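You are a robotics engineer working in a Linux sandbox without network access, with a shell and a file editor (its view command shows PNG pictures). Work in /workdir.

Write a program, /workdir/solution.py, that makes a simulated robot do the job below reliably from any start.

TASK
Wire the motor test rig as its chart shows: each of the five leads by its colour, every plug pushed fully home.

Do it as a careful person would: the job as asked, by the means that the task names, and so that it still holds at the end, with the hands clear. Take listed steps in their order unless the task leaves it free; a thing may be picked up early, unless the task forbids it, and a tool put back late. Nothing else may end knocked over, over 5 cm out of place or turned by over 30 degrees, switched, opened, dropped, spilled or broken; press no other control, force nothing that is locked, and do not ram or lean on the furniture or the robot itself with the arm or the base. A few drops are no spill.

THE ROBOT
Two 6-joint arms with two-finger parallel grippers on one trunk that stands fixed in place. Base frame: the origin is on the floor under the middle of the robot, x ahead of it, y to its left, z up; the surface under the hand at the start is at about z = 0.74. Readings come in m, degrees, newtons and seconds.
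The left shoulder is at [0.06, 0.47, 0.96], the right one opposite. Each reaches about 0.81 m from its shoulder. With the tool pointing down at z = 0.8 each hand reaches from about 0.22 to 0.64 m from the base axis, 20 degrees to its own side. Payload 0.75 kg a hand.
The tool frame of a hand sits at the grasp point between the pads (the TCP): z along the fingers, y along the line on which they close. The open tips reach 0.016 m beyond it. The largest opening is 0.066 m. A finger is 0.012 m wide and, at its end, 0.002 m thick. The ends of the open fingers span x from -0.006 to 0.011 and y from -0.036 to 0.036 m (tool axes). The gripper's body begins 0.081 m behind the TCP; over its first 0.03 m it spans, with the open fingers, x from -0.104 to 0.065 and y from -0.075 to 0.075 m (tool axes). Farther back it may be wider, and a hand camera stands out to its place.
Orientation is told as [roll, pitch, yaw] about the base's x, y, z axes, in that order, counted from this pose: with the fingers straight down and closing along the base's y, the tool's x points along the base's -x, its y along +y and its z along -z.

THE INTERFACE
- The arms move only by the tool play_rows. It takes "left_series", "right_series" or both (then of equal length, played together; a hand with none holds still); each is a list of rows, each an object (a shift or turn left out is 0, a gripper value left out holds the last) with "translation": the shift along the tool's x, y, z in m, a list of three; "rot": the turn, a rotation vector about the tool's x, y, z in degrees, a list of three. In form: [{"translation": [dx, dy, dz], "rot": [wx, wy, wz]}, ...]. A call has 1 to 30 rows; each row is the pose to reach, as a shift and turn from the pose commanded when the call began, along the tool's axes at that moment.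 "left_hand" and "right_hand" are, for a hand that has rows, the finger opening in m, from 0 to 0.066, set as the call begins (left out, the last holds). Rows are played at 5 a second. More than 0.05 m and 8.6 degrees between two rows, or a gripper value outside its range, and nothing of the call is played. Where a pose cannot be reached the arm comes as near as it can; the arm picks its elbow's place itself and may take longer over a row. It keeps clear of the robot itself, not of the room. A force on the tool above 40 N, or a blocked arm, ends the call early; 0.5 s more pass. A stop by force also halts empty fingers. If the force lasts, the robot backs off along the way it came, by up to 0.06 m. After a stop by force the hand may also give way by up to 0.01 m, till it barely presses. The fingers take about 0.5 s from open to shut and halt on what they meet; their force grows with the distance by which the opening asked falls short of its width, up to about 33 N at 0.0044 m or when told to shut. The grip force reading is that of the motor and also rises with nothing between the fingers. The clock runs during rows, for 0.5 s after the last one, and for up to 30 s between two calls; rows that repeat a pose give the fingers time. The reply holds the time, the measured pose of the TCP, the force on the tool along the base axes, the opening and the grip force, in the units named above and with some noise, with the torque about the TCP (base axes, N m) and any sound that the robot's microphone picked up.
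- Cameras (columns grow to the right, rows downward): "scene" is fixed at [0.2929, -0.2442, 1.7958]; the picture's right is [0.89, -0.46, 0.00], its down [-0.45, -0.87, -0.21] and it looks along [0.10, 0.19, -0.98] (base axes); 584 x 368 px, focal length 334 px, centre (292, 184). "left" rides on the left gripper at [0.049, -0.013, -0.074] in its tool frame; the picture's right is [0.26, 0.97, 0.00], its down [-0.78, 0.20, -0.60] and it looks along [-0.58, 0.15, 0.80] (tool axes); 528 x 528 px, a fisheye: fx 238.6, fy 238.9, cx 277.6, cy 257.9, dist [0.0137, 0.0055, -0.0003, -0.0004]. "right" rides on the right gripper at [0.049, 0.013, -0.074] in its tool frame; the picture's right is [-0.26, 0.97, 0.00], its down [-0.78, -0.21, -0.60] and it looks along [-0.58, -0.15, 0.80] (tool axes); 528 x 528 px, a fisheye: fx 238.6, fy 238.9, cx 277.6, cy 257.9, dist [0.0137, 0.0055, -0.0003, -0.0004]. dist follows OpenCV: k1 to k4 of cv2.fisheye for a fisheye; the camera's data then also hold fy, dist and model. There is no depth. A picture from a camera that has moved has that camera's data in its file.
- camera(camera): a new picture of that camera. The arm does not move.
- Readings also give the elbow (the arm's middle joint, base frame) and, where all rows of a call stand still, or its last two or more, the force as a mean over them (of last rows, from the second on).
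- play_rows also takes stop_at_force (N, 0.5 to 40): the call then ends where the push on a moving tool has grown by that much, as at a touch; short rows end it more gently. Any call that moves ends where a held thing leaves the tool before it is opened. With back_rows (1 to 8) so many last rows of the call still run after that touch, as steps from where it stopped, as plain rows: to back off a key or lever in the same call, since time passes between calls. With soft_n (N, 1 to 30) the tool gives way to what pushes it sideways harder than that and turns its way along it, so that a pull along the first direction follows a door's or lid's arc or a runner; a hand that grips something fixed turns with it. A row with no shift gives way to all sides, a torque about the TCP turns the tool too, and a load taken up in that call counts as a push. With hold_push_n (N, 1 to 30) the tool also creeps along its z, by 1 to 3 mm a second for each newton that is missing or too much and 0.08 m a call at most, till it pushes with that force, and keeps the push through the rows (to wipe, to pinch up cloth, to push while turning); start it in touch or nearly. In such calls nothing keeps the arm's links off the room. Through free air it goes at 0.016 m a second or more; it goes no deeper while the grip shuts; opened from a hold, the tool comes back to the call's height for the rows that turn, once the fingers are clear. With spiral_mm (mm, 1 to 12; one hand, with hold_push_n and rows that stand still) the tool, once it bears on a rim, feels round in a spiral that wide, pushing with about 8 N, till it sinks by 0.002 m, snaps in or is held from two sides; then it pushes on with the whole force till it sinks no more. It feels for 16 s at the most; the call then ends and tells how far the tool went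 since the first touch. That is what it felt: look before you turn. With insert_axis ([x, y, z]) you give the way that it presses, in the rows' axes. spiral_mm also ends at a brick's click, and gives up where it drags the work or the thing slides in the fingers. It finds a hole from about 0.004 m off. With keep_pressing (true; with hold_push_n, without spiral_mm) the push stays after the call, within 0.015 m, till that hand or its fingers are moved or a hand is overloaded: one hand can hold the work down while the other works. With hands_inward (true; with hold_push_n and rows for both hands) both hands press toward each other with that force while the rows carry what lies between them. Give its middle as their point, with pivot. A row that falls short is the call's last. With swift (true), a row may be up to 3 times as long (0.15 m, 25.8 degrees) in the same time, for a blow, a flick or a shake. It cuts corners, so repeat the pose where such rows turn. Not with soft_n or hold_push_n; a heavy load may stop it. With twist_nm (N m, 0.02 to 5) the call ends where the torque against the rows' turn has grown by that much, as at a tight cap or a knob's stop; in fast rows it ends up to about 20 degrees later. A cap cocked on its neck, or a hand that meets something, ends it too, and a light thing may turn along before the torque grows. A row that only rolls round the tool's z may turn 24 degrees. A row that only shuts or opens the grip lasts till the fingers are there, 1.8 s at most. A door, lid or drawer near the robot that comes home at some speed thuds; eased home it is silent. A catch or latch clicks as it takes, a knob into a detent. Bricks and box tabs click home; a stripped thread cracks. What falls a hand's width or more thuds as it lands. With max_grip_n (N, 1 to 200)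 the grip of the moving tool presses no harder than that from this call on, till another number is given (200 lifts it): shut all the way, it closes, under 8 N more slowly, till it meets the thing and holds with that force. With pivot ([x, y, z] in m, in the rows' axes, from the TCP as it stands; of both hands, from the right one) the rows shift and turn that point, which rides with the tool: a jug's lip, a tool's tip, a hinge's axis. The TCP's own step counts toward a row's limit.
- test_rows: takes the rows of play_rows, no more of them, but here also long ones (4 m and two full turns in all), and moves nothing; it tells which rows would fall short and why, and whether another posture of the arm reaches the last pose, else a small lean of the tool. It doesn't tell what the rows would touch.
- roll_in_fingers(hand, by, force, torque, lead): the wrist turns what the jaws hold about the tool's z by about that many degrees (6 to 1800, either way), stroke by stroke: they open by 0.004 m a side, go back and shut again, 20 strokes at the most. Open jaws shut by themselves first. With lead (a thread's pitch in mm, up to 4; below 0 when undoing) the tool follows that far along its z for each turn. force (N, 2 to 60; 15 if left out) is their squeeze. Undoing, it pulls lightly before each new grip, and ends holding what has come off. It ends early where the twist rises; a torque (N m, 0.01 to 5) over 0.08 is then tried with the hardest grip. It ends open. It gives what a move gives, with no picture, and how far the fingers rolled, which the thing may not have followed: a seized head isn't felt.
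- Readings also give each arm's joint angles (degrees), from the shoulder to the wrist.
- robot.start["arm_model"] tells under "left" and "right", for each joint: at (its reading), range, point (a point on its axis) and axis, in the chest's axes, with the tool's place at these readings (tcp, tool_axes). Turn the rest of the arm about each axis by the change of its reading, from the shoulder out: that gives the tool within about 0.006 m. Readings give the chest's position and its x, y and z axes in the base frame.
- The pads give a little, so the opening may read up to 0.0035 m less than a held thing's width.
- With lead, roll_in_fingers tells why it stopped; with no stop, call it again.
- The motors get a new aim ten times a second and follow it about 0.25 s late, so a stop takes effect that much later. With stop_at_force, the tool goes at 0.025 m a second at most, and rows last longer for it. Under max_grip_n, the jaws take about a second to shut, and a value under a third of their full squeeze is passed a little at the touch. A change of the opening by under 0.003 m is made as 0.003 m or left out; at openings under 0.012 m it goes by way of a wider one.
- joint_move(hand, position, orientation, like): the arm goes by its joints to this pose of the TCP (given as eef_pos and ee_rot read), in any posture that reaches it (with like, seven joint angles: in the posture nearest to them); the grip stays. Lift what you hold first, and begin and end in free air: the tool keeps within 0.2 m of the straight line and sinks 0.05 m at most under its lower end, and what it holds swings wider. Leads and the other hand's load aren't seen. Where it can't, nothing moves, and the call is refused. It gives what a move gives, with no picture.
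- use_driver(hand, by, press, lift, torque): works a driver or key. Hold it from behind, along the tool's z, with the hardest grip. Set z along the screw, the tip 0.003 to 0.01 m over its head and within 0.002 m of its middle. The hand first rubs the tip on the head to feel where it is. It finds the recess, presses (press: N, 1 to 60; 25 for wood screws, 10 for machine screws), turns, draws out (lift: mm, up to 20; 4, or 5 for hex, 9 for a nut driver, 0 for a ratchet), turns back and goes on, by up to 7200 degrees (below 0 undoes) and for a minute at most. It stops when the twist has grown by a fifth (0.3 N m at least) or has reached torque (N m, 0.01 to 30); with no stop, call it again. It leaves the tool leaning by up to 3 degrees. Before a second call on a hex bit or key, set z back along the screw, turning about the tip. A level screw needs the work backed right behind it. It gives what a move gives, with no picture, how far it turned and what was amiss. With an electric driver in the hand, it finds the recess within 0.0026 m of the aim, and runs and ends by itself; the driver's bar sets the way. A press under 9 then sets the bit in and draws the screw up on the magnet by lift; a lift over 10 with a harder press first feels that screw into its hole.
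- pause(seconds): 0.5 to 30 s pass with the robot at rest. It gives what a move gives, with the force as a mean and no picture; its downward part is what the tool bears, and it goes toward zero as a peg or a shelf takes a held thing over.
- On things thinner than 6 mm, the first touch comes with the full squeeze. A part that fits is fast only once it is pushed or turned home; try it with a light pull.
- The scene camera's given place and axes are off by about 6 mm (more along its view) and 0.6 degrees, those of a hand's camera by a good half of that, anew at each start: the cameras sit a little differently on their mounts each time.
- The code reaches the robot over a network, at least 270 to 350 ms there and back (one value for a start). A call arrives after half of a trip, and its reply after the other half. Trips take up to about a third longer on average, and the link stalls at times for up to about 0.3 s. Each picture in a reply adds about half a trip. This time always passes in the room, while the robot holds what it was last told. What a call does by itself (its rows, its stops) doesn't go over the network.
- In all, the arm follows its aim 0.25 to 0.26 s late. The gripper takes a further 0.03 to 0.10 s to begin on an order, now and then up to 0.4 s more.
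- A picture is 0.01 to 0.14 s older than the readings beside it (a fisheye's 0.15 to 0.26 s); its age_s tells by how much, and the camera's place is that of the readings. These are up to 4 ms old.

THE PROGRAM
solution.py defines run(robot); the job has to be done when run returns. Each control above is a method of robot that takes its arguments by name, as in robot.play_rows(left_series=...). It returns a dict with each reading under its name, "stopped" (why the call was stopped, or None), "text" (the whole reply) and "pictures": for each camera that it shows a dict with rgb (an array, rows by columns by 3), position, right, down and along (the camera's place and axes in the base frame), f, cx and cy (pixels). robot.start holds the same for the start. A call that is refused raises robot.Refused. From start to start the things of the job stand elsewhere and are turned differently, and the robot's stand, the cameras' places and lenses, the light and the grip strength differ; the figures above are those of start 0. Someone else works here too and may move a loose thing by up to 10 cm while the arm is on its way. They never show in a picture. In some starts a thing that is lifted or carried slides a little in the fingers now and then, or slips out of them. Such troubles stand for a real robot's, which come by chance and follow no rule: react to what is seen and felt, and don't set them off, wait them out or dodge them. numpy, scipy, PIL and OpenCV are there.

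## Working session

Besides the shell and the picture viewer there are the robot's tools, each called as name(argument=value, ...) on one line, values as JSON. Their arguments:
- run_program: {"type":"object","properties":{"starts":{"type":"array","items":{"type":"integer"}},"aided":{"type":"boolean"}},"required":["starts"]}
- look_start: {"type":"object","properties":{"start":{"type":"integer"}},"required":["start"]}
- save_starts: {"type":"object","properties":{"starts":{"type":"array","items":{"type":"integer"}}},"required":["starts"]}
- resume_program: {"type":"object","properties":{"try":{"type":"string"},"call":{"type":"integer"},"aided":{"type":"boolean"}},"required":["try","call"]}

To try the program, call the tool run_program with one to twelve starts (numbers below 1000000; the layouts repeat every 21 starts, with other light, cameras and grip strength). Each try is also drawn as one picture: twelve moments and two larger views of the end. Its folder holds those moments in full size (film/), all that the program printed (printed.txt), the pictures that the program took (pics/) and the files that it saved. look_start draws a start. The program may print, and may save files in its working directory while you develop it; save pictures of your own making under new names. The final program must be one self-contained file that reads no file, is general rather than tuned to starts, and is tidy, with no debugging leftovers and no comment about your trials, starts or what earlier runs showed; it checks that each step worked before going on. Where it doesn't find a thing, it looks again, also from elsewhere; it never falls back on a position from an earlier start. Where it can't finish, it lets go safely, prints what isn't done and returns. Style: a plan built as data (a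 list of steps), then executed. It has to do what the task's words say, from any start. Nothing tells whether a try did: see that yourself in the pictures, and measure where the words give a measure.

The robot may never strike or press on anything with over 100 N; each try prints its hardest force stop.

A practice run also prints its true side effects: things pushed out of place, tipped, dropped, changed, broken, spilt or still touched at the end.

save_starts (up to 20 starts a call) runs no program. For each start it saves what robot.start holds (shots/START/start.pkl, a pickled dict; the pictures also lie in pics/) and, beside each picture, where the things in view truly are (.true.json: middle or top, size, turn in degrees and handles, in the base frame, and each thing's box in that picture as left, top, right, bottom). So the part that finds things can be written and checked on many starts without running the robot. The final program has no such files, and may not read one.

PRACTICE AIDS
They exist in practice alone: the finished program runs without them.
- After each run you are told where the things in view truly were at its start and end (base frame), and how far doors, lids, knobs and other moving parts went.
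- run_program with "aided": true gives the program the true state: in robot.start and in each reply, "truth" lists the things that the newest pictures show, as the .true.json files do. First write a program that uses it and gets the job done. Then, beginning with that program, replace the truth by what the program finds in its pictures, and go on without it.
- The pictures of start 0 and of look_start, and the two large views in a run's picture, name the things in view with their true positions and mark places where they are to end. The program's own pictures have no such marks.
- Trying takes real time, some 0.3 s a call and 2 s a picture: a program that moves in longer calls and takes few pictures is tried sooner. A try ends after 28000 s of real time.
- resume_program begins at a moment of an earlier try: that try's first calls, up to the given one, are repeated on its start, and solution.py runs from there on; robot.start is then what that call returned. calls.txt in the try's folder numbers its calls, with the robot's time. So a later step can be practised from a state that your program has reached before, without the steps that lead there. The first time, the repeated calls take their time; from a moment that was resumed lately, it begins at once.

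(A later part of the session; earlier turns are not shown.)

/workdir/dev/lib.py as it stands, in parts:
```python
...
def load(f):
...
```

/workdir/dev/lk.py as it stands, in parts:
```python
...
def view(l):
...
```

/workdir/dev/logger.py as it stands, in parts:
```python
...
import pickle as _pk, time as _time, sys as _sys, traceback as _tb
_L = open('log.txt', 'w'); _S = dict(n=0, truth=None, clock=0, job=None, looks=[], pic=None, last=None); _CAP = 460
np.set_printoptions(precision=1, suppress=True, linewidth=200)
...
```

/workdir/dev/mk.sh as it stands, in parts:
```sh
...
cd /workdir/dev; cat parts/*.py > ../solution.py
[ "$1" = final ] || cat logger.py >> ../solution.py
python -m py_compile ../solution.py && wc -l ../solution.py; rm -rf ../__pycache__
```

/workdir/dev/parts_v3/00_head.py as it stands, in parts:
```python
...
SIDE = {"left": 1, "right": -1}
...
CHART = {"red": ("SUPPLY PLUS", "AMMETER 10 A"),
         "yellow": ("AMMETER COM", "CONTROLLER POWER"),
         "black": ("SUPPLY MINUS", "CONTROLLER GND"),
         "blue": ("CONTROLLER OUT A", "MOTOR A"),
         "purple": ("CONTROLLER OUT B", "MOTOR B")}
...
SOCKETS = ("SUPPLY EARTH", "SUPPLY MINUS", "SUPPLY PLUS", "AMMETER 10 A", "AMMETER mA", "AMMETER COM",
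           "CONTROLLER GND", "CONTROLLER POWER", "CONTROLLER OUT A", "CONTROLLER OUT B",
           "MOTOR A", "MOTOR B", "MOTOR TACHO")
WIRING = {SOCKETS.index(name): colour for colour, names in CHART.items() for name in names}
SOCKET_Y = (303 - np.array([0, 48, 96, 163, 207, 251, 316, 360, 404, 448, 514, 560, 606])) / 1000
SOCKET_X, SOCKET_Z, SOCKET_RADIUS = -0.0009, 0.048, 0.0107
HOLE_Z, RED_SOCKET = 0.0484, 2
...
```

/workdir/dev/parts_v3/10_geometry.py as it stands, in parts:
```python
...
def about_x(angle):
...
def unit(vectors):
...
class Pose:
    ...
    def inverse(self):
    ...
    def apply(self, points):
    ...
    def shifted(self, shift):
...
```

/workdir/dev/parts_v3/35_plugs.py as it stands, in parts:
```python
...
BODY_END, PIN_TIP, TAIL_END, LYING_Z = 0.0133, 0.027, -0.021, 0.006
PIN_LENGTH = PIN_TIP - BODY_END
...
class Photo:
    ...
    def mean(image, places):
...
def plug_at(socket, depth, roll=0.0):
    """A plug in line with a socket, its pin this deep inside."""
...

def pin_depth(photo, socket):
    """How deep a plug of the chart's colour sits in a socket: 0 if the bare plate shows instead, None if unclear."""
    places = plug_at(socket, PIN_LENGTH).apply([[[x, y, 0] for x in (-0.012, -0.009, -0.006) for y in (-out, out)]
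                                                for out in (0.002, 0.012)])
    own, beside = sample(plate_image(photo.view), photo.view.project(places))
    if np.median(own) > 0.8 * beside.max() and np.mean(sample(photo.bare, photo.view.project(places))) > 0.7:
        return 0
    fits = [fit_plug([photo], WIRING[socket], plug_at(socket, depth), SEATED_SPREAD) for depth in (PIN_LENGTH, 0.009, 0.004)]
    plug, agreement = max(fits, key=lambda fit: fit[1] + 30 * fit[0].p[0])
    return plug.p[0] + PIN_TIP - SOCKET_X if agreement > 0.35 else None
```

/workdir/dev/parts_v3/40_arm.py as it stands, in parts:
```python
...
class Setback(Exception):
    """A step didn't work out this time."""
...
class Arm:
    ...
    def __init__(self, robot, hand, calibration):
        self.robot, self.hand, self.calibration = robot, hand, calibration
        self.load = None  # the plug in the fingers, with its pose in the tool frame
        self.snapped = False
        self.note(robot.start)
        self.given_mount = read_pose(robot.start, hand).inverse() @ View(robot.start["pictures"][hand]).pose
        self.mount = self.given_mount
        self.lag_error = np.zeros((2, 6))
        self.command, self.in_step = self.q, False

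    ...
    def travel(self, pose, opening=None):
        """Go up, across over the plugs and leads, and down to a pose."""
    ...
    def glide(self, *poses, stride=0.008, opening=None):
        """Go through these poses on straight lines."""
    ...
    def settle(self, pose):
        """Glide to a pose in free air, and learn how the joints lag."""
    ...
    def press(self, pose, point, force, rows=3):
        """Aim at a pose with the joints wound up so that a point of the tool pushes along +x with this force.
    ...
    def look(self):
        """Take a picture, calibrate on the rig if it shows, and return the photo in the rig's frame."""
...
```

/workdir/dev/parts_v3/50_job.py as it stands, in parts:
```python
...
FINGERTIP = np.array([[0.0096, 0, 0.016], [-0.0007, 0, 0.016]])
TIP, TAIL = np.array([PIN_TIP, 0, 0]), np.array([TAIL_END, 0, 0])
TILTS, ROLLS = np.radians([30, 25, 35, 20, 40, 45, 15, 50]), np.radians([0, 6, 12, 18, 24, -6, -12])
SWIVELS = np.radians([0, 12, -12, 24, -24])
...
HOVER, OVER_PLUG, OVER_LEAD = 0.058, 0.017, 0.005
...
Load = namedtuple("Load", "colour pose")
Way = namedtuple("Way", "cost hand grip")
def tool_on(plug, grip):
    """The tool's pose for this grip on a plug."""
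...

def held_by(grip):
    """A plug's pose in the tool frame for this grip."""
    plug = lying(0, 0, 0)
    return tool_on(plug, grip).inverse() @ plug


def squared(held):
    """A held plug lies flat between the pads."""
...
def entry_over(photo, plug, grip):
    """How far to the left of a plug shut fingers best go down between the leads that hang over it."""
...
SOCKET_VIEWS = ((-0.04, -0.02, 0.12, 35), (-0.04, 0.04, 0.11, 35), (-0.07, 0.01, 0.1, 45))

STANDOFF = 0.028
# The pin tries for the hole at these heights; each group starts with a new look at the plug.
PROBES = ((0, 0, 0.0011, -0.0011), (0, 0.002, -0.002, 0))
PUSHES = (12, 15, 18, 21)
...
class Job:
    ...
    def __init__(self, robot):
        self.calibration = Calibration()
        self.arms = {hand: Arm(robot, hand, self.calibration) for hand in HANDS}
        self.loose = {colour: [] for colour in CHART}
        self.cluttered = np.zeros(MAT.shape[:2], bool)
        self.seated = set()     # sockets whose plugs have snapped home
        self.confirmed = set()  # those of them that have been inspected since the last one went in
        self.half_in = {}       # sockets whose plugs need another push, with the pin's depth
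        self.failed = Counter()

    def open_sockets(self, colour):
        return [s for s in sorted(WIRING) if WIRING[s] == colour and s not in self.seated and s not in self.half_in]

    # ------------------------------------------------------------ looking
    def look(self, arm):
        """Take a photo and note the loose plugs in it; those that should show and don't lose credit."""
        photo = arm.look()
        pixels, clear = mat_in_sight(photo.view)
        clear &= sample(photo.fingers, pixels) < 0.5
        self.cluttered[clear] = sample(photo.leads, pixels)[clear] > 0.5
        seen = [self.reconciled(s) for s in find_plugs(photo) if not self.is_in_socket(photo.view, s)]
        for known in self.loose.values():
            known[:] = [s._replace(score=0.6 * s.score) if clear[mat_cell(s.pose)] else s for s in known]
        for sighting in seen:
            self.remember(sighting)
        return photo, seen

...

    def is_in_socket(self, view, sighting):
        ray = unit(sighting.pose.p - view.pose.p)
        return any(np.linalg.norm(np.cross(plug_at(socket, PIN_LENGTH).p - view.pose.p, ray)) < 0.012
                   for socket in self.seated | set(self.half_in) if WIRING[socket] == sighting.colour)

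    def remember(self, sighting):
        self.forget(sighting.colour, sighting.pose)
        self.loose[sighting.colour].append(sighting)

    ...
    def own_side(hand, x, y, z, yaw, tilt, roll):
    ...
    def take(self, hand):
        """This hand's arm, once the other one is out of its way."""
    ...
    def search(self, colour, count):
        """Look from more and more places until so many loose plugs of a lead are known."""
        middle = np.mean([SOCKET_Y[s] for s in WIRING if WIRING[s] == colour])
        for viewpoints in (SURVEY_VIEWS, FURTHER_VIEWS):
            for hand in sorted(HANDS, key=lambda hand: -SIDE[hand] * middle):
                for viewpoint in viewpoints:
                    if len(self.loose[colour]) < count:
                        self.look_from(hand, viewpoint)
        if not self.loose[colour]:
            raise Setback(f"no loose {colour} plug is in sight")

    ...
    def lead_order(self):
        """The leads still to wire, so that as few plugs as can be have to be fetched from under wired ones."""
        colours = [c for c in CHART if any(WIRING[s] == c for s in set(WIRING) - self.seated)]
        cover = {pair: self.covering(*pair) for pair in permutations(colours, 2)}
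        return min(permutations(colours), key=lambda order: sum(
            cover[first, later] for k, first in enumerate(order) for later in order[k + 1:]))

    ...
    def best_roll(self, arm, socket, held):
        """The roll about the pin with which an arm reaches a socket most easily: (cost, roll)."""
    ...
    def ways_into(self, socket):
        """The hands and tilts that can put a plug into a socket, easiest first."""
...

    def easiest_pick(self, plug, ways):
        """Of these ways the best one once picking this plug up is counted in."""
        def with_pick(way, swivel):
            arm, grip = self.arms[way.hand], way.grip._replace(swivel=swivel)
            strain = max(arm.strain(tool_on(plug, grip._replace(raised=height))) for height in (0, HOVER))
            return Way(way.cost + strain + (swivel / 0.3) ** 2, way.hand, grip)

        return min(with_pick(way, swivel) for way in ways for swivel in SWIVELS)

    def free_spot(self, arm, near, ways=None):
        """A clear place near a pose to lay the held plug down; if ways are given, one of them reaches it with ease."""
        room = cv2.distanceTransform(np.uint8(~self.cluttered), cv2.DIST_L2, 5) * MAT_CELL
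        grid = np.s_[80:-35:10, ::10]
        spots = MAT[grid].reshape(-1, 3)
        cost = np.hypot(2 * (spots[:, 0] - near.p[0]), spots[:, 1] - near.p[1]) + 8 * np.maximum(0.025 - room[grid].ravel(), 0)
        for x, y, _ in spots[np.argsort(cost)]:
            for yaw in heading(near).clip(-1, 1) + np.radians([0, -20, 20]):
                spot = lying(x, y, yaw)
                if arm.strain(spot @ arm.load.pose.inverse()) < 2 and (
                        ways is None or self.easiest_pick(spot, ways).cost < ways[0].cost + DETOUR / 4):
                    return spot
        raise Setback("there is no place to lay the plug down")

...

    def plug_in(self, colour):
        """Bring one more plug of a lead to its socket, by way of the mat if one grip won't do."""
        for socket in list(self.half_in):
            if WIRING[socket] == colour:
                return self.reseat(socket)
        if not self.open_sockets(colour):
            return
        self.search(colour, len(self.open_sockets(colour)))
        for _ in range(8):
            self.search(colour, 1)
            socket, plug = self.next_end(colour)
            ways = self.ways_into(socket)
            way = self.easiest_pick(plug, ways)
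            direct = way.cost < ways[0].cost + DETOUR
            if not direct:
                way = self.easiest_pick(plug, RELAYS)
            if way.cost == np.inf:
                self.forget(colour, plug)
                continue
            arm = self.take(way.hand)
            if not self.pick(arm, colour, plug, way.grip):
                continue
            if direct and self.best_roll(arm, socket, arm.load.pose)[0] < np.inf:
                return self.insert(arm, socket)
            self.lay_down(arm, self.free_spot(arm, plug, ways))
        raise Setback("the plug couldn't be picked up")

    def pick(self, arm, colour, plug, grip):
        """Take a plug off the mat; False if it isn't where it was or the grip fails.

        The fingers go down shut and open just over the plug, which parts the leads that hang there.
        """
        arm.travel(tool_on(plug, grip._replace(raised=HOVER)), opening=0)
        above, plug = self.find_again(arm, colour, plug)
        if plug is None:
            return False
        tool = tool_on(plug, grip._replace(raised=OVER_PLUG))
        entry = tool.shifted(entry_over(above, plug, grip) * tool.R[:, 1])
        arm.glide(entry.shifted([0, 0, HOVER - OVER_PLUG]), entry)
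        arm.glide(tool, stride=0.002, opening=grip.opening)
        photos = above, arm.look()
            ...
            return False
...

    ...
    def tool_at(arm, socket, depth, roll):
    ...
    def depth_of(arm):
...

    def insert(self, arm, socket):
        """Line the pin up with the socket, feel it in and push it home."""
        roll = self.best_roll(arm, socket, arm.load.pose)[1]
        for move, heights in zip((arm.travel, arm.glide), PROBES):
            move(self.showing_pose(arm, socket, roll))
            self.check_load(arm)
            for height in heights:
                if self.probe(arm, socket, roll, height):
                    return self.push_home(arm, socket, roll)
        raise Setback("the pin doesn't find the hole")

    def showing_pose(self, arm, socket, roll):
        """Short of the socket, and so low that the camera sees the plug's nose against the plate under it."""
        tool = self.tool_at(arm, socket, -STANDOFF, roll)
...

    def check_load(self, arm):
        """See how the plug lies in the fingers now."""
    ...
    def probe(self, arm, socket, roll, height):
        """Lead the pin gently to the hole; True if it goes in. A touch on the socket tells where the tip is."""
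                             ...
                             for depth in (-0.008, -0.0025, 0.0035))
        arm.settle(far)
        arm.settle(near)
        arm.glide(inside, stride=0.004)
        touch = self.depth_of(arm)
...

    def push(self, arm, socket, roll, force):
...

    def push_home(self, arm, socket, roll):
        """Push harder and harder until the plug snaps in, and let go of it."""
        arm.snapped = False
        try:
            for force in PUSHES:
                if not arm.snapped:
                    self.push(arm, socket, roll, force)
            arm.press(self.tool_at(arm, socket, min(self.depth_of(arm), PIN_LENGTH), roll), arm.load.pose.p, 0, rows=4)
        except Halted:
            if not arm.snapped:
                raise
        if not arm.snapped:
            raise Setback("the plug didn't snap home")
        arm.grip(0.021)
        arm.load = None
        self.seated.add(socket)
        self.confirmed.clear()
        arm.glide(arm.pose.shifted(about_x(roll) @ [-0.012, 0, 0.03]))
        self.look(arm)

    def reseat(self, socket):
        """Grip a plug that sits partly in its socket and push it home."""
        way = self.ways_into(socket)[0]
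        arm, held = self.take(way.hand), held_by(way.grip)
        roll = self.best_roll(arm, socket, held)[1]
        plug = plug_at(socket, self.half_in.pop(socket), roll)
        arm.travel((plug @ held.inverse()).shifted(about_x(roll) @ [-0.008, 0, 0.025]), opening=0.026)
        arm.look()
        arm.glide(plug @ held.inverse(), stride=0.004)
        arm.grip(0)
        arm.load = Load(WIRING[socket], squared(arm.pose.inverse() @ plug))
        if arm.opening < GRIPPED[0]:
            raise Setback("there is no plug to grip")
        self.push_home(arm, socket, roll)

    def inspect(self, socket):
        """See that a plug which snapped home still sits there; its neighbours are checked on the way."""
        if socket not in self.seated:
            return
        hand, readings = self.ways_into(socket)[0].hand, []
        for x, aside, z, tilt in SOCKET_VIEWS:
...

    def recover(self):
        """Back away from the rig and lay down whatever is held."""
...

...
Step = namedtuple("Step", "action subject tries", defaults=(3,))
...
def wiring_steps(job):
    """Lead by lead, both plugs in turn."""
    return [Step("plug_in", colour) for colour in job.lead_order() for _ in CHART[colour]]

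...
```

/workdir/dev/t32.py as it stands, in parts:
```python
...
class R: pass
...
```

```bash
cd /workdir/dev; cat > edit1.py <<'E'
import re
f='parts/50_job.py'; s=open(f).read()
def rep(a,b,n=1):
    global s
    assert s.count(a)==n,(a,s.count(a)); s=s.replace(a,b)
def between(a,b,new):
    global s
    i=s.index(a); j=s.index(b,i); s=s[:i]+new+s[j:]
rep('''        self.half_in = {}       # sockets whose plugs need another push, with the pin's depth
''','''        self.half_in = set()    # sockets whose plugs need another push
''')
rep('''    def open_sockets(self, colour):
        return [s for s in sorted(WIRING) if WIRING[s] == colour and s not in self.seated and s not in self.half_in]
''','''    def open_sockets(self, colour):
        return [s for s in SOCKETS_OF[colour] if s not in self.seated | self.half_in]
''')
rep('''if not self.is_in_socket(photo.view, s)]''','''if is_loose(photo.view, s)]''')
between('    def is_in_socket','    def remember','')
rep('''np.mean([SOCKET_Y[s] for s in WIRING if WIRING[s] == colour])''','''SOCKET_Y[SOCKETS_OF[colour]].mean()''')
rep('''for s in WIRING if WIRING[s] == colour]
        middle''','''for s in SOCKETS_OF[colour]]
        middle''')
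rep('''if any(WIRING[s] == c for s in set(WIRING) - self.seated)]''','''if not self.seated.issuperset(SOCKETS_OF[c])]''')
between('    def easiest_pick','    def free_spot','''    def fingers_fit(self, tool):
        """Whether the open fingers keep off the rig's front and the plugs in it."""
        x, y, z = tool.apply(FINGERS).T
        beside = np.abs(y[:, None] - SOCKET_Y[list(self.seated | self.half_in)]).min(1, initial=1)
        return x.max() < -0.003 and not np.any((x > -0.038) & (np.abs(z - HOLE_Z) < 0.012) & (beside < 0.012))

    def easiest_pick(self, plug, ways):
        """Of these ways the best one once picking this plug up is counted in."""
        def with_pick(way, swivel):
            arm, grip = self.arms[way.hand], way.grip._replace(swivel=swivel)
            tools = tool_on(plug, grip), tool_on(plug, grip._replace(raised=OVER_PLUG)), hover_over(plug, grip)
            strain = max(arm.strain(tool) if self.fingers_fit(tool) else np.inf for tool in tools)
            return Way(way.cost + strain + (swivel / 0.3) ** 2, way.hand, grip)

        return min(with_pick(way, swivel) for way in ways for swivel in SWIVELS)

''')
between('    def plug_in','        self.search(colour, len(','''    def wire(self, colour):
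        """Bring both plugs of a lead home."""
        while not self.seated.issuperset(SOCKETS_OF[colour]):
            stuck = self.half_in.intersection(SOCKETS_OF[colour])
            if stuck:
                self.reseat(min(stuck))
            else:
                self.plug_in(colour)

    def plug_in(self, colour):
        """Bring one more plug of a lead to its socket, by way of the mat if one grip won't do."""
''')
rep('''        arm.travel(tool_on(plug, grip._replace(raised=HOVER)), opening=0)''','''        arm.travel(hover_over(plug, grip), opening=0)''')
rep('''        entry = tool.shifted(entry_over(above, plug, grip) * tool.R[:, 1])
        arm.glide(entry.shifted([0, 0, HOVER - OVER_PLUG]), entry)
''','''        aside = entry_over(above, plug, grip) * tool.R[:, 1]
        arm.glide(hover_over(plug, grip).shifted(aside), tool.shifted(aside))
''')
rep('''def held_by(grip):''','''def hover_over(plug, grip):
    """Where the hand looks at a plug before it goes down: above it, and outside the row of plugs in the rig."""
    tool = tool_on(plug, grip._replace(raised=HOVER))
    return tool.shifted([min(-0.042 - tool.apply(FINGERS)[:, 0].max(), 0), 0, 0])


def held_by(grip):''')
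rep('''TIP, TAIL =''','''FINGERS = np.array([[x, side * (0.015 + 0.43 * back), 0.016 - back] for back in np.arange(0, 0.051, 0.01)
                    for x in (0.0096 + 0.21 * back, -0.0007 - 0.1 * back) for side in (1, -1)])
TIP, TAIL =''')
between('    def insert(','    def showing_pose','''    def insert(self, arm, socket):
        """Line the pin up with the socket, feel it in and push it home."""
        roll = self.best_roll(arm, socket, arm.load.pose)[1]
        for move, heights in zip((arm.travel, arm.glide), PROBES):
            move(self.showing_pose(arm, socket, roll))
            self.check_load(arm)
            for height in heights:
                if self.probe(arm, socket, roll, arm.aim_high + height):
                    arm.aim_high = np.clip(arm.aim_high + 0.4 * height, -0.0008, 0.0008)
                    return self.push_home(arm, socket, roll)
        raise Setback("the pin doesn't find the hole")

''')
rep('''        arm.settle(far)
''','''        arm.settle(far)
        arm.snapped = False
''')
between('    def push_home','    def recover','''    def push_home(self, arm, socket, roll):
        """Push harder and harder until the plug snaps in or the fingers slide along it, and let go."""
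        try:
            for force in PUSHES:
                if not arm.snapped and self.depth_of(arm) < PIN_LENGTH + 0.003:
                    self.push(arm, socket, roll, force)
            arm.press(self.tool_at(arm, socket, min(self.depth_of(arm), PIN_LENGTH), roll), arm.load.pose.p, 0, rows=4)
        except Halted as halt:
            print(f"the push into {SOCKETS[socket]} ended early: {halt}")
        self.half_in.discard(socket)
        (self.seated if arm.snapped else self.half_in).add(socket)
        self.confirmed.clear()
        arm.load = None
        arm.grip(0.021)
        arm.glide(arm.pose.shifted(about_x(roll) @ [-0.012, 0, 0.03]))
        self.look(arm)
        if socket not in self.seated:
            raise Setback("the plug didn't snap home")

    def reseat(self, socket):
        """Push a plug that sticks half way from behind its shoulders; if that has failed, pull it out and start anew."""
        depth = next((depths[socket] for depths in self.view_sockets(socket) if depths[socket] is not None), HALF_WAY)
        if depth == 0:
            return self.half_in.remove(socket)
        anew = self.failed[socket] % 2
        self.failed[socket] += 1
        way = self.ways_into(socket)[0]
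        grip = way.grip if anew else way.grip._replace(ahead=-BODY_END - 0.002 - 0.0103 * np.cos(way.grip.tilt))
        arm, held = self.take(way.hand), held_by(grip)
        roll = self.best_roll(arm, socket, held)[1]
        plug = plug_at(socket, depth, roll)
        arm.travel((plug @ held.inverse()).shifted(about_x(roll) @ [-0.006, 0, 0.022]), opening=grip.opening)
        arm.look()
        arm.glide(plug @ held.inverse(), stride=0.004)
        arm.grip(0)
        arm.snapped = False
        if arm.opening < 0.002:
            self.half_in.remove(socket)
            raise Setback("there is no plug to grip")
        arm.load = Load(WIRING[socket], squared(arm.pose.inverse() @ plug))
        if not anew:
            return self.push_home(arm, socket, roll)
        self.half_in.remove(socket)
        arm.glide(self.tool_at(arm, socket, -STANDOFF, roll), stride=0.004)
        self.insert(arm, socket)

    def view_sockets(self, socket):
        """From one viewpoint after the other, how deep plugs sit in this socket and its neighbours."""
        hand = self.ways_into(socket)[0].hand
        for x, aside, z, tilt in SOCKET_VIEWS:
            poses = [self.own_side(hand, x, SIDE[hand] * SOCKET_Y[socket] + aside, z, 0, tilt, -roll) for roll in (0, 12, 24)]
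            pose = min(poses, key=self.arms[hand].strain)
            if self.arms[hand].strain(pose) < np.inf:
                self.take(hand).travel(pose, opening=0.066)
                photo = self.arms[hand].look()
                yield {s: pin_depth(photo, s) for s in WIRING if abs(SOCKET_Y[s] - pose.p[1]) < 0.11}

    def inspect(self, socket):
        """See what a socket holds; the neighbours whose plugs have snapped home are checked on the way."""
        readings = []
        for depths in () if socket in self.confirmed else self.view_sockets(socket):
            self.confirmed |= {s for s in self.seated if (depths.get(s) or 0) > PIN_LENGTH - 0.0025}
            readings += [] if depths[socket] is None else [depths[socket]]
            if socket in self.confirmed:
                return
        if len(readings) < 2:
            self.confirmed |= self.seated & {socket}
        else:
            self.seated.discard(socket)
            (self.half_in.add if min(readings) > 0 else self.half_in.discard)(socket)

''')
rep('''STANDOFF = 0.028
''','''STANDOFF, HALF_WAY = 0.028, 0.0075
''')
rep('''    return [Step("plug_in", colour) for colour in job.lead_order() for _ in CHART[colour]]''','''    return [Step("wire", colour, tries=6) for colour in job.lead_order()]''')
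open(f,'w').write(s)

f='parts/00_head.py'; s=open(f).read()
between('WIRING = ','SOCKET_Y =','''SOCKETS_OF = {colour: sorted(map(SOCKETS.index, names)) for colour, names in CHART.items()}
WIRING = {socket: colour for colour, sockets in SOCKETS_OF.items() for socket in sockets}
''')
open(f,'w').write(s)

f='parts/35_plugs.py'; s=open(f).read()
rep('''def pin_depth(''','''def is_loose(view, sighting):
    """False for what would lie inside the rig, or in line with one of the lead's sockets."""
    ray = unit(sighting.pose.p - view.pose.p)
    misses = [np.cross(plug_at(socket, 0.011).p - view.pose.p, ray) for socket in SOCKETS_OF[sighting.colour]]
    return sighting.pose.p[0] < -0.005 and np.linalg.norm(misses, axis=1).min() > 0.012


def pin_depth(''')
open(f,'w').write(s)

f='parts/40_arm.py'; s=open(f).read()
rep('''        self.snapped = False
''','''        self.snapped = False
        self.aim_high = 0.0  # by how much this hand's pins have found the holes above where it aimed
''')
open(f,'w').write(s)
f='logger.py'; s=open(f).read()
rep('_CAP = 460','_CAP = 560')
open(f,'w').write(s)
E
python edit1.py && ./mk.sh && time python t32.py
```

```text
1638 ../solution.py
0 -0.028 red: 2l 3l | yellow: 5r 7r | blue: 10r 8r | purple? | black: 1l 6l+12
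1 -0.004 red: 2l 3l | yellow: 5l-12 7r | blue: 8r 10r | purple: 11r 9r+12 | black: 1l 6l
2 0.012 red: 2l 3l | yellow: 5l-12 7r | blue: 8r 10r | purple: 11r 9r+12 | black: 6l 1l
3 0.022 yellow: 5l-24 7r | blue: 8r 10r | purple: 11r+12 9RELAY(61) | red: 2l 3l | black: 6l 1l+12
4 0.022000000000000002 red: 2l 3l | yellow: 5RELAY(-120) 7r | blue: 8r 10r | purple: 11r 9r+12 | black: 6l+12 1l
5 -0.04 red: 2l 3l | yellow: 5r 7r | blue: 8r+12 10r+12 | purple: 11r 9r | black: 1l 6RELAY(168)
6 0.02 purple: 11r 9r | red: 2l 3l | yellow: 5l-12 7r | blue: 8r 10r | black: 6l 1l+12
7 -0.036000000000000004 red: 2l 3l | yellow: 5r 7r | blue: 8r 10r | purple: 11r 9r | black: 1l 6RELAY(162)
8 0.022000000000000002 red: 2l 3l | yellow: 5l-12 7r | blue: 10r 8r | purple: 11r 9r+12 | black: 1l+12 6l
9 0.008000000000000004 red: 2l 3l | yellow: 5l-24 7r | blue: 8r 10r | purple: 11r 9r | black: 6l 1l
10 -0.104 purple: 11r 9r | red: 2l 3l-24 | yellow: 5r 7r | blue: 8r-12 10r-12 | black: 6RELAY(222) 1l
11 0.08600000000000001 yellow: 5l-12 7r-12 | blue: 8r 10r | purple: 11r+24 9RELAY(92) | black: 1l 6l | red: 2l 3l
12 -0.034 purple: 11r 9r+24 | black: 6RELAY(218) 1l+12 | red: 2l 3l | yellow: 5l 7r | blue: 8r+12 10r+12
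13 0.0019999999999999983 yellow: 7r 5l | blue: 10r 8r | purple: 11r 9r+12 | red: 3l 2l | black: 6l+12 1l+12
14 0.022000000000000002 yellow: 5RELAY(-200) 7r-12 | blue: 10r-12 8r-12 | purple: 11r 9r | red: 2l 3l | black: 1l 6l+12
15 0.004 purple: 11r 9r | red: 2l 3l | yellow: 5RELAY(-187) 7r | blue: 8r 10r | black: 6l 1l+12
16 0.06 yellow: 5l 7r | blue: 8r 10r | purple: 11r 9r+24 | red: 2l+12 3l | black: 6l 1l
17 0.068 red: 2l 3l | yellow: 5l 7l-12 | blue: 8r 10r | purple: 11r 9r+24 | black: 6l+12 1l
18 0.006000000000000002 red: 2l 3l+12 | yellow: 5l-12 7r | blue: 8r-12 10r-12 | purple? | black: 6l+12 1l+12
19 0.0019999999999999983 yellow: 5l-12 7r | blue: 8r 10r | purple: 11r 9r | red: 2l 3l | black: 6l+12 1l
real	0m42.750s
user	0m42.885s
sys	0m0.032s
```

run_program(starts=[4,6,7,8,9,10,11,12,13,14,15,16], aided=true)

```text
start 4: the program ran to its end; ended at 1191 s after 560 calls; force stops 0; side effects: none; picture: runs/012_start4/film.png
truly, at the start (base frame, m): red test lead middle [0.35, 0.182, 0.742]; red test plug middle [0.478, 0.202, 0.746], turned 79.0 degrees; red test plug middle [0.461, 0.116, 0.746], turned 79.0 degrees; yellow test lead middle [0.287, -0.166, 0.743]; yellow test plug middle [0.399, -0.098, 0.746], turned 104.0 degrees; yellow test plug middle [0.414, -0.184, 0.746], turned 101.0 degrees; black test lead middle [0.355, 0.367, 0.742]; black test plug middle [0.483, 0.389, 0.746], turned 80.0 degrees; black test plug middle [0.468, 0.303, 0.746], turned 80.0 degrees; blue test lead middle [0.333, -0.249, 0.743]; blue test plug middle [0.46, -0.231, 0.746], turned 77.0 degrees; blue test plug middle [0.444, -0.319, 0.746], turned 78.0 degrees; purple test lead middle [0.364, 0.015, 0.742]; purple test plug middle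 [0.478, 0.078, 0.746], turned 99.0 degrees; purple test plug middle [0.492, -0.009, 0.746], turned 99.0 degrees
truly, at the end (base frame, m): red test lead middle [0.41, 0.199, 0.763]; red test plug middle [0.529, 0.229, 0.788], turned 90.0 degrees; red test plug middle [0.529, 0.162, 0.788], turned 90.0 degrees; yellow test lead middle [0.439, -0.029, 0.769]; yellow test plug middle [0.528, 0.074, 0.788], turned 91.0 degrees; yellow test plug middle [0.529, -0.035, 0.788], turned 91.0 degrees; black test lead middle [0.422, 0.141, 0.768]; black test plug middle [0.521, 0.276, 0.787], turned 92.0 degrees; black test plug middle [0.529, 0.009, 0.788], turned 89.0 degrees; blue test lead middle [0.413, -0.13, 0.76]; blue test plug middle [0.529, -0.079, 0.788], turned 90.0 degrees; purple test lead middle [0.413, -0.147, 0.769]; purple test plug middle [0.523, -0.122, 0.789], turned 88.0 degrees; purple test plug middle [0.523, -0.234, 0.788], turned 89.0 degrees
wire purple: the plug didn't snap home
wire purple: there is no plug to grip
the push into CONTROLLER OUT B ended early: stopped in row 4 (right hand): the held thing left the tool; the commanded pose is now the measured one
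wire purple: the plug didn't snap home
wire purple: there is no plug to grip
wire purple: no loose purple plug is in sight
wire purple: no loose purple plug is in sight
wire black: the plug didn't snap home
wire black: there is no plug to grip
wire black: no loose black plug is in sight
wire black: no loose black plug is in sight
wire black: no loose black plug is in sight
CAPPED

start 6: the program ran to its end; ended at 525 s after 265 calls; force stops 0; side effects: none; picture: runs/012_start6/film.png
truly, at the start (base frame, m): red test lead middle [0.309, 0.108, 0.742]; red test plug middle [0.415, 0.182, 0.746], turned 105.0 degrees; red test plug middle [0.438, 0.096, 0.746], turned 105.0 degrees; yellow test lead middle [0.274, -0.121, 0.742]; yellow test plug middle [0.388, -0.06, 0.746], turned 98.0 degrees; yellow test plug middle [0.401, -0.147, 0.746], turned 98.0 degrees; black test lead middle [0.342, 0.299, 0.742]; black test plug middle [0.46, 0.351, 0.746], turned 94.0 degrees; black test plug middle [0.467, 0.264, 0.746], turned 94.0 degrees; blue test lead middle [0.288, -0.233, 0.742]; blue test plug middle [0.409, -0.189, 0.746], turned 90.0 degrees; blue test plug middle [0.409, -0.277, 0.746], turned 90.0 degrees; purple test lead middle [0.337, -0.072, 0.743]; purple test plug middle [0.444, 0.002, 0.746], turned 104.0 degrees; purple test plug middle [0.465, -0.083, 0.746], turned 104.0 degrees
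truly, at the end (base frame, m): red test lead middle [0.41, 0.191, 0.764]; red test plug middle [0.529, 0.229, 0.788], turned 90.0 degrees; red test plug middle [0.529, 0.162, 0.788], turned 90.0 degrees; yellow test lead middle [0.412, 0.01, 0.763]; yellow test plug middle [0.529, 0.074, 0.788], turned 90.0 degrees; yellow test plug middle [0.529, -0.035, 0.788], turned 90.0 degrees; black test lead middle [0.428, 0.142, 0.766]; black test plug middle [0.529, 0.277, 0.788], turned 91.0 degrees; black test plug middle [0.528, 0.009, 0.788], turned 90.0 degrees; blue test lead middle [0.41, -0.132, 0.766]; blue test plug middle [0.529, -0.079, 0.788], turned 90.0 degrees; purple test lead middle [0.431, -0.13, 0.768]; purple test plug middle [0.529, -0.123, 0.788], turned 90.0 degrees
All ten plugs are home.

start 7: the program ran to its end; ended at 608 s after 332 calls; force stops 0; side effects: none; picture: runs/012_start7/film.png
truly, at the start (base frame, m): red test lead middle [0.262, 0.085, 0.742]; red test plug middle [0.382, 0.132, 0.746], turned 91.0 degrees; red test plug middle [0.384, 0.044, 0.746], turned 91.0 degrees; yellow test lead middle [0.354, -0.162, 0.742]; yellow test plug middle [0.478, -0.123, 0.746], turned 88.0 degrees; yellow test plug middle [0.474, -0.211, 0.746], turned 88.0 degrees; black test lead middle [0.348, 0.197, 0.742]; black test plug middle [0.469, 0.213, 0.746], turned 85.0 degrees; black test plug middle [0.462, 0.126, 0.746], turned 85.0 degrees; blue test lead middle [0.359, -0.294, 0.742]; blue test plug middle [0.489, -0.283, 0.746], turned 75.0 degrees; blue test plug middle [0.465, -0.368, 0.746], turned 75.0 degrees; purple test lead middle [0.31, -0.109, 0.744]; purple test plug middle [0.438, -0.086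, 0.746], turned 80.0 degrees; purple test plug middle [0.422, -0.173, 0.746], turned 80.0 degrees
truly, at the end (base frame, m): red test lead middle [0.411, 0.14, 0.763]; red test plug middle [0.529, 0.179, 0.788], turned 90.0 degrees; red test plug middle [0.529, 0.112, 0.788], turned 90.0 degrees; yellow test lead middle [0.438, -0.087, 0.766]; yellow test plug middle [0.529, 0.024, 0.788], turned 91.0 degrees; yellow test plug middle [0.528, -0.085, 0.788], turned 90.0 degrees; black test lead middle [0.428, 0.1, 0.769]; black test plug middle [0.529, 0.227, 0.788], turned 90.0 degrees; black test plug middle [0.529, -0.041, 0.788], turned 90.0 degrees; blue test lead middle [0.411, -0.181, 0.765]; blue test plug middle [0.529, -0.129, 0.788], turned 90.0 degrees; blue test plug middle [0.529, -0.239, 0.788], turned 90.0 degrees; purple test lead middle [0.44, -0.17, 0.763]; purple test plug middle [0.529, -0.173, 0.788], turned 90.0 degrees; purple test plug middle [0.529, -0.285, 0.788], turned 91.0 degrees
wire purple: the plug didn't snap home
All ten plugs are home.

start 8: the program ran to its end; ended at 504 s after 265 calls; force stops 0; side effects: none; picture: runs/012_start8/film.png
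truly, at the start (base frame, m): red test lead middle [0.356, 0.098, 0.743]; red test plug middle [0.486, 0.106, 0.746], turned 73.0 degrees; red test plug middle [0.459, 0.02, 0.746], turned 77.0 degrees; yellow test lead middle [0.335, -0.096, 0.745]; yellow test plug middle [0.471, -0.094, 0.746], turned 73.0 degrees; yellow test plug middle [0.429, -0.176, 0.746], turned 74.0 degrees; black test lead middle [0.304, 0.215, 0.742]; black test plug middle [0.433, 0.228, 0.746], turned 76.0 degrees; black test plug middle [0.411, 0.142, 0.746], turned 76.0 degrees; blue test lead middle [0.275, -0.163, 0.742]; blue test plug middle [0.401, -0.127, 0.746], turned 84.0 degrees; blue test plug middle [0.392, -0.215, 0.746], turned 84.0 degrees; purple test lead middle [0.343, 0.004, 0.742]; purple test plug middle [0.457, 0.062, 0.746], turned 92.0 degrees; purple test plug middle [0.47, -0.026, 0.746], turned 96.0 degrees
truly, at the end (base frame, m): red test lead middle [0.41, 0.194, 0.763]; red test plug middle [0.528, 0.229, 0.788], turned 90.0 degrees; red test plug middle [0.529, 0.162, 0.788], turned 90.0 degrees; yellow test lead middle [0.424, -0.014, 0.76]; yellow test plug middle [0.528, 0.074, 0.788], turned 90.0 degrees; yellow test plug middle [0.528, -0.035, 0.788], turned 91.0 degrees; black test lead middle [0.428, 0.144, 0.768]; black test plug middle [0.529, 0.277, 0.788], turned 90.0 degrees; black test plug middle [0.529, 0.009, 0.788], turned 90.0 degrees; blue test lead middle [0.411, -0.143, 0.765]; blue test plug middle [0.529, -0.079, 0.788], turned 91.0 degrees; blue test plug middle [0.528, -0.189, 0.788], turned 90.0 degrees; purple test lead middle [0.431, -0.155, 0.769]; purple test plug middle [0.529, -0.235, 0.788], turned 89.0 degrees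; purple test plug middle [0.529, -0.123, 0.788], turned 90.0 degrees
All ten plugs are home.

start 9: the program ran to its end; ended at 509 s after 270 calls; force stops 0; side effects: none; picture: runs/012_start9/film.png
truly, at the start (base frame, m): red test lead middle [0.32, 0.116, 0.742]; red test plug middle [0.427, 0.19, 0.746], turned 105.0 degrees; red test plug middle [0.449, 0.104, 0.746], turned 105.0 degrees; yellow test lead middle [0.294, -0.159, 0.742]; yellow test plug middle [0.413, -0.104, 0.746], turned 94.0 degrees; yellow test plug middle [0.416, -0.192, 0.746], turned 91.0 degrees; black test lead middle [0.342, 0.302, 0.742]; black test plug middle [0.454, 0.367, 0.746], turned 100.0 degrees; black test plug middle [0.469, 0.28, 0.746], turned 100.0 degrees; blue test lead middle [0.373, -0.312, 0.742]; blue test plug middle [0.492, -0.262, 0.746], turned 93.0 degrees; blue test plug middle [0.497, -0.349, 0.746], turned 93.0 degrees; purple test lead middle [0.301, -0.08, 0.744]; purple test plug middle [0.431, -0.061, 0.746], turned 77.0 degrees; purple test plug middle [0.41, -0.148, 0.746], turned 80.0 degrees
truly, at the end (base frame, m): red test lead middle [0.41, 0.192, 0.764]; red test plug middle [0.529, 0.229, 0.788], turned 90.0 degrees; red test plug middle [0.529, 0.162, 0.788], turned 90.0 degrees; yellow test lead middle [0.458, -0.047, 0.775]; yellow test plug middle [0.529, 0.074, 0.788], turned 91.0 degrees; yellow test plug middle [0.529, -0.035, 0.788], turned 91.0 degrees; black test lead middle [0.429, 0.143, 0.764]; black test plug middle [0.529, 0.277, 0.788], turned 90.0 degrees; black test plug middle [0.529, 0.009, 0.788], turned 90.0 degrees; blue test lead middle [0.411, -0.131, 0.765]; blue test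 plug middle [0.529, -0.079, 0.788], turned 90.0 degrees; blue test plug middle [0.529, -0.189, 0.788], turned 90.0 degrees; purple test lead middle [0.438, -0.144, 0.766]; purple test plug middle [0.529, -0.123, 0.788], turned -90.0 degrees; purple test plug middle [0.529, -0.235, 0.788], turned -91.0 degrees
All ten plugs are home.

start 10: the program ran to its end; ended at 574 s after 293 calls; force stops 0; side effects: none; picture: runs/012_start10/film.png
truly, at the start (base frame, m): red test lead middle [0.333, -0.043, 0.742]; red test plug middle [0.451, 0.011, 0.746], turned 94.0 degrees; red test plug middle [0.458, -0.077, 0.746], turned 94.0 degrees; yellow test lead middle [0.343, -0.198, 0.743]; yellow test plug middle [0.464, -0.176, 0.746], turned 78.0 degrees; yellow test plug middle [0.462, -0.262, 0.746], turned 81.0 degrees; black test lead middle [0.352, 0.16, 0.742]; black test plug middle [0.473, 0.207, 0.746], turned 91.0 degrees; black test plug middle [0.475, 0.119, 0.746], turned 91.0 degrees; blue test lead middle [0.296, -0.378, 0.742]; blue test plug middle [0.415, -0.327, 0.746], turned 93.0 degrees; blue test plug middle [0.42, -0.415, 0.746], turned 93.0 degrees; purple test lead middle [0.309, -0.196, 0.745]; purple test plug middle [0.41, -0.122, 0.746], turned 106.0 degrees; purple test plug middle [0.442, -0.204, 0.746], turned 101.0 degrees
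truly, at the end (base frame, m): red test lead middle [0.412, 0.09, 0.762]; red test plug middle [0.529, 0.129, 0.788], turned 90.0 degrees; red test plug middle [0.529, 0.062, 0.788], turned 90.0 degrees; yellow test lead middle [0.433, -0.114, 0.765]; yellow test plug middle [0.529, -0.026, 0.788], turned -90.0 degrees; yellow test plug middle [0.529, -0.135, 0.788], turned -90.0 degrees; black test lead middle [0.428, 0.046, 0.767]; black test plug middle [0.529, 0.177, 0.788], turned 90.0 degrees; black test plug middle [0.529, -0.091, 0.788], turned 90.0 degrees; blue test lead middle [0.41, -0.231, 0.764]; blue test plug middle [0.528, -0.179, 0.788], turned 90.0 degrees; blue test plug middle [0.529, -0.289, 0.788], turned 90.0 degrees; purple test lead middle [0.445, -0.221, 0.768]; purple test plug middle [0.529, -0.223, 0.788], turned 90.0 degrees; purple test plug middle [0.529, -0.335, 0.788], turned 90.0 degrees
All ten plugs are home.

start 11: the program ran to its end; ended at 592 s after 300 calls; force stops 0; side effects: none; picture: runs/012_start11/film.png
truly, at the start (base frame, m): red test lead middle [0.256, 0.071, 0.742]; red test plug middle [0.364, 0.141, 0.746], turned 95.0 degrees; red test plug middle [0.385, 0.054, 0.746], turned 102.0 degrees; yellow test lead middle [0.259, -0.13, 0.742]; yellow test plug middle [0.348, -0.036, 0.746], turned 116.0 degrees; yellow test plug middle [0.387, -0.115, 0.746], turned 116.0 degrees; black test lead middle [0.286, 0.212, 0.742]; black test plug middle [0.367, 0.315, 0.746], turned 121.0 degrees; black test plug middle [0.412, 0.239, 0.746], turned 121.0 degrees; blue test lead middle [0.264, -0.251, 0.742]; blue test plug middle [0.387, -0.213, 0.746], turned 88.0 degrees; blue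 test plug middle [0.383, -0.3, 0.746], turned 88.0 degrees; purple test lead middle [0.268, 0.14, 0.745]; purple test plug middle [0.392, 0.179, 0.746], turned 89.0 degrees; purple test plug middle [0.387, 0.092, 0.746], turned 85.0 degrees
truly, at the end (base frame, m): red test lead middle [0.36, 0.239, 0.764]; red test plug middle [0.479, 0.279, 0.788], turned 90.0 degrees; red test plug middle [0.478, 0.212, 0.788], turned 90.0 degrees; yellow test lead middle [0.405, 0.013, 0.777]; yellow test plug middle [0.479, 0.124, 0.788], turned 91.0 degrees; yellow test plug middle [0.479, 0.015, 0.788], turned 90.0 degrees; black test lead middle [0.377, 0.194, 0.77]; black test plug middle [0.479, 0.327, 0.788], turned 90.0 degrees; black test plug middle [0.479, 0.059, 0.788], turned 90.0 degrees; blue test lead middle [0.361, -0.082, 0.762]; blue test plug middle [0.479, -0.029, 0.788], turned 90.0 degrees; blue test plug middle [0.479, -0.139, 0.788], turned 90.0 degrees; purple test lead middle [0.362, -0.117, 0.766]; purple test plug middle [0.479, -0.073, 0.788], turned 90.0 degrees; purple test plug middle [0.479, -0.185, 0.788], turned 90.0 degrees
All ten plugs are home.

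start 12: the program ran to its end; ended at 1138 s after 560 calls; force stops 1, the hardest at 40 N; side effects: none; picture: runs/012_start12/film.png
truly, at the start (base frame, m): red test lead middle [0.273, 0.032, 0.744]; red test plug middle [0.395, 0.049, 0.746], turned 77.0 degrees; red test plug middle [0.388, -0.041, 0.746], turned 70.0 degrees; yellow test lead middle [0.267, -0.08, 0.742]; yellow test plug middle [0.39, -0.12, 0.746], turned 52.0 degrees; yellow test plug middle [0.336, -0.19, 0.746], turned 52.0 degrees; black test lead middle [0.305, 0.238, 0.742]; black test plug middle [0.43, 0.271, 0.746], turned 85.0 degrees; black test plug middle [0.423, 0.184, 0.746], turned 85.0 degrees; blue test lead middle [0.294, -0.368, 0.742]; blue test plug middle [0.364, -0.259, 0.746], turned 127.0 degrees; blue test plug middle [0.418, -0.329, 0.746], turned 127.0 degrees; purple test lead middle [0.306, 0.042, 0.742]; purple test plug middle [0.422, 0.099, 0.746], turned 91.0 degrees; purple test plug middle [0.431, 0.006, 0.746], turned 95.0 degrees
truly, at the end (base frame, m): red test lead middle [0.361, 0.131, 0.762]; red test plug middle [0.479, 0.179, 0.788], turned 91.0 degrees; red test plug middle [0.479, 0.112, 0.788], turned 90.0 degrees; yellow test lead middle [0.36, -0.026, 0.764]; yellow test plug middle [0.479, 0.024, 0.788], turned 89.0 degrees; yellow test plug middle [0.479, -0.085, 0.788], turned 90.0 degrees; black test lead middle [0.377, 0.094, 0.77]; black test plug middle [0.479, 0.227, 0.788], turned 90.0 degrees; black test plug middle [0.479, -0.041, 0.788], turned 89.0 degrees; blue test lead middle [0.361, -0.181, 0.764]; blue test plug middle [0.479, -0.129, 0.788], turned 90.0 degrees; blue test plug middle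 [0.479, -0.239, 0.788], turned 90.0 degrees; purple test lead middle [0.38, -0.131, 0.757]; purple test plug middle [0.467, -0.02, 0.746], turned 119.0 degrees; purple test plug middle [0.476, -0.285, 0.788], turned 89.0 degrees
wire yellow: stopped in row 8 (left hand): the force on the tool passed its limit at 40 N (the readings are from after the stop); the commanded pose is now the measured one
wire yellow: the pin doesn't find the hole
the push into AMMETER COM ended early: stopped in row 4 (left hand): the arm was blocked; the commanded pose is now the measured one
wire yellow: the plug didn't snap home
wire purple: the plug couldn't be picked up
CAPPED

start 13: the program ran to its end; ended at 636 s after 334 calls; force stops 0; side effects: none; picture: runs/012_start13/film.png
truly, at the start (base frame, m): red test lead middle [0.284, 0.189, 0.742]; red test plug middle [0.409, 0.22, 0.746], turned 84.0 degrees; red test plug middle [0.401, 0.133, 0.746], turned 84.0 degrees; yellow test lead middle [0.334, 0.009, 0.743]; yellow test plug middle [0.464, 0.008, 0.746], turned 71.0 degrees; yellow test plug middle [0.423, -0.095, 0.746], turned 57.0 degrees; black test lead middle [0.325, 0.325, 0.742]; black test plug middle [0.453, 0.347, 0.746], turned 80.0 degrees; black test plug middle [0.438, 0.26, 0.746], turned 80.0 degrees; blue test lead middle [0.323, -0.125, 0.742]; blue test plug middle [0.452, -0.134, 0.746], turned 66.0 degrees; blue test plug middle [0.416, -0.214, 0.746], turned 66.0 degrees; purple test lead middle [0.328, 0.018, 0.744]; purple test plug middle [0.442, 0.089, 0.746], turned 100.0 degrees; purple test plug middle [0.456, -0.032, 0.746], turned 90.0 degrees
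truly, at the end (base frame, m): red test lead middle [0.41, 0.19, 0.763]; red test plug middle [0.528, 0.229, 0.788], turned 90.0 degrees; red test plug middle [0.529, 0.162, 0.788], turned 90.0 degrees; yellow test lead middle [0.452, -0.037, 0.775]; yellow test plug middle [0.529, 0.074, 0.788], turned 91.0 degrees; yellow test plug middle [0.529, -0.035, 0.788], turned 90.0 degrees; black test lead middle [0.426, 0.143, 0.772]; black test plug middle [0.529, 0.277, 0.788], turned 90.0 degrees; black test plug middle [0.529, 0.009, 0.788], turned 89.0 degrees; blue test lead middle [0.412, -0.138, 0.762]; blue test plug middle [0.529, -0.079, 0.788], turned 90.0 degrees; blue test plug middle [0.529, -0.189, 0.788], turned 90.0 degrees; purple test lead middle [0.412, -0.165, 0.766]; purple test plug middle [0.529, -0.123, 0.788], turned 90.0 degrees; purple test plug middle [0.529, -0.235, 0.788], turned 90.0 degrees
wire black: the plug didn't snap home
wire black: the plug didn't snap home
wire black: the plug didn't snap home
All ten plugs are home.

start 14: the program ran to its end; ended at 570 s after 293 calls; force stops 0; side effects: none; picture: runs/012_start14/film.png
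truly, at the start (base frame, m): red test lead middle [0.347, 0.099, 0.742]; red test plug middle [0.442, 0.179, 0.746], turned 117.0 degrees; red test plug middle [0.481, 0.101, 0.746], turned 117.0 degrees; yellow test lead middle [0.347, -0.239, 0.742]; yellow test plug middle [0.462, -0.179, 0.746], turned 98.0 degrees; yellow test plug middle [0.474, -0.267, 0.746], turned 99.0 degrees; black test lead middle [0.331, 0.323, 0.742]; black test plug middle [0.46, 0.311, 0.746], turned 65.0 degrees; black test plug middle [0.422, 0.231, 0.746], turned 65.0 degrees; blue test lead middle [0.258, -0.224, 0.743]; blue test plug middle [0.342, -0.125, 0.746], turned 120.0 degrees; blue test plug middle [0.386, -0.201, 0.746], turned 120.0 degrees; purple test lead middle [0.308, -0.019, 0.742]; purple test plug middle [0.407, 0.065, 0.746], turned 110.0 degrees; purple test plug middle [0.437, -0.017, 0.746], turned 110.0 degrees
truly, at the end (base frame, m): red test lead middle [0.41, 0.2, 0.764]; red test plug middle [0.529, 0.229, 0.788], turned 90.0 degrees; red test plug middle [0.529, 0.162, 0.788], turned 90.0 degrees; yellow test lead middle [0.449, -0.046, 0.77]; yellow test plug middle [0.529, 0.074, 0.788], turned 91.0 degrees; yellow test plug middle [0.529, -0.035, 0.788], turned 91.0 degrees; black test lead middle [0.427, 0.144, 0.769]; black test plug middle [0.529, 0.277, 0.788], turned 90.0 degrees; black test plug middle [0.529, 0.009, 0.788], turned 90.0 degrees; blue test lead middle [0.454, -0.189, 0.773]; blue test plug middle [0.529, -0.079, 0.788], turned 90.0 degrees; blue test plug middle [0.529, -0.189, 0.788], turned 90.0 degrees; purple test lead middle [0.432, -0.127, 0.769]; purple test plug middle [0.529, -0.123, 0.788], turned 90.0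 degrees; purple test plug middle [0.529, -0.235, 0.788], turned 90.0 degrees
All ten plugs are home.

start 15: the program ran to its end; ended at 1248 s after 560 calls; force stops 0; side effects: none; picture: runs/012_start15/film.png
truly, at the start (base frame, m): red test lead middle [0.339, 0.179, 0.742]; red test plug middle [0.467, 0.2, 0.746], turned 79.0 degrees; red test plug middle [0.451, 0.113, 0.746], turned 79.0 degrees; yellow test lead middle [0.356, -0.195, 0.742]; yellow test plug middle [0.484, -0.183, 0.746], turned 77.0 degrees; yellow test plug middle [0.464, -0.269, 0.746], turned 76.0 degrees; black test lead middle [0.274, 0.315, 0.742]; black test plug middle [0.4, 0.345, 0.746], turned 84.0 degrees; black test plug middle [0.39, 0.258, 0.746], turned 84.0 degrees; blue test lead middle [0.335, -0.294, 0.743]; blue test plug middle [0.437, -0.204, 0.746], turned 110.0 degrees; blue test plug middle [0.465, -0.312, 0.746], turned 103.0 degrees; purple test lead middle [0.295, -0.003, 0.742]; purple test plug middle [0.421, -0.036, 0.746], turned 55.0 degrees; purple test plug middle [0.371, -0.108, 0.746], turned 55.0 degrees
truly, at the end (base frame, m): red test lead middle [0.41, 0.203, 0.764]; red test plug middle [0.529, 0.229, 0.788], turned 90.0 degrees; red test plug middle [0.529, 0.162, 0.788], turned 90.0 degrees; yellow test lead middle [0.419, -0.013, 0.769]; yellow test plug middle [0.529, 0.074, 0.788], turned 90.0 degrees; yellow test plug middle [0.529, -0.035, 0.788], turned 90.0 degrees; black test lead middle [0.274, 0.315, 0.742]; black test plug middle [0.39, 0.258, 0.746], turned 84.0 degrees; blue test lead middle [0.365, -0.161, 0.771]; blue test plug middle [0.409, -0.088, 0.758], turned 93.0 degrees;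 blue test plug middle [0.529, -0.189, 0.788], turned 90.0 degrees; purple test lead middle [0.437, -0.128, 0.773]; purple test plug middle [0.529, -0.123, 0.788], turned 90.0 degrees; purple test plug middle [0.528, -0.235, 0.788], turned 89.0 degrees
wire purple: the pin doesn't find the hole
wire blue: no loose blue plug is in sight
wire blue: the plug couldn't be picked up
wire blue: the plug couldn't be picked up
wire blue: no loose blue plug is in sight
CAPPED

start 16: the program ran to its end; ended at 789 s after 398 calls; force stops 1, the hardest at 40 N; side effects: none; picture: runs/012_start16/film.png
truly, at the start (base frame, m): red test lead middle [0.299, 0.243, 0.743]; red test plug middle [0.424, 0.274, 0.746], turned 85.0 degrees; red test plug middle [0.417, 0.188, 0.746], turned 85.0 degrees; yellow test lead middle [0.291, -0.037, 0.743]; yellow test plug middle [0.424, -0.015, 0.746], turned 84.0 degrees; yellow test plug middle [0.4, -0.093, 0.746], turned 83.0 degrees; black test lead middle [0.301, 0.321, 0.743]; black test plug middle [0.389, 0.417, 0.746], turned 118.0 degrees; black test plug middle [0.43, 0.338, 0.746], turned 116.0 degrees; blue test lead middle [0.334, -0.145, 0.742]; blue test plug middle [0.463, -0.161, 0.746], turned 64.0 degrees; blue test plug middle [0.424, -0.239, 0.746], turned 63.0 degrees; purple test lead middle [0.351, 0.052, 0.742]; purple test plug middle [0.467, 0.112, 0.746], turned 97.0 degrees; purple test plug middle [0.478, 0.025, 0.746], turned 97.0 degrees
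truly, at the end (base frame, m): red test lead middle [0.41, 0.243, 0.764]; red test plug middle [0.529, 0.279, 0.788], turned 90.0 degrees; red test plug middle [0.529, 0.212, 0.788], turned 90.0 degrees; yellow test lead middle [0.414, 0.067, 0.757]; yellow test plug middle [0.526, 0.124, 0.788], turned 89.0 degrees; yellow test plug middle [0.528, 0.015, 0.788], turned 90.0 degrees; black test lead middle [0.427, 0.194, 0.768]; black test plug middle [0.529, 0.327, 0.788], turned 90.0 degrees; black test plug middle [0.529, 0.059, 0.788], turned 90.0 degrees; blue test lead middle [0.411, -0.081, 0.764]; blue test plug middle [0.529, -0.029, 0.788], turned 90.0 degrees; blue test plug middle [0.529, -0.139, 0.788], turned 90.0 degrees; purple test lead middle [0.411, -0.122, 0.764]; purple test plug middle [0.529, -0.073, 0.788], turned 90.0 degrees; purple test plug middle [0.529, -0.185, 0.788], turned 90.0 degrees
wire purple: stopped in row 8 (left hand): the force on the tool passed its limit at 40 N (the readings are from after the stop); the commanded pose is now the measured one
All ten plugs are home.
```

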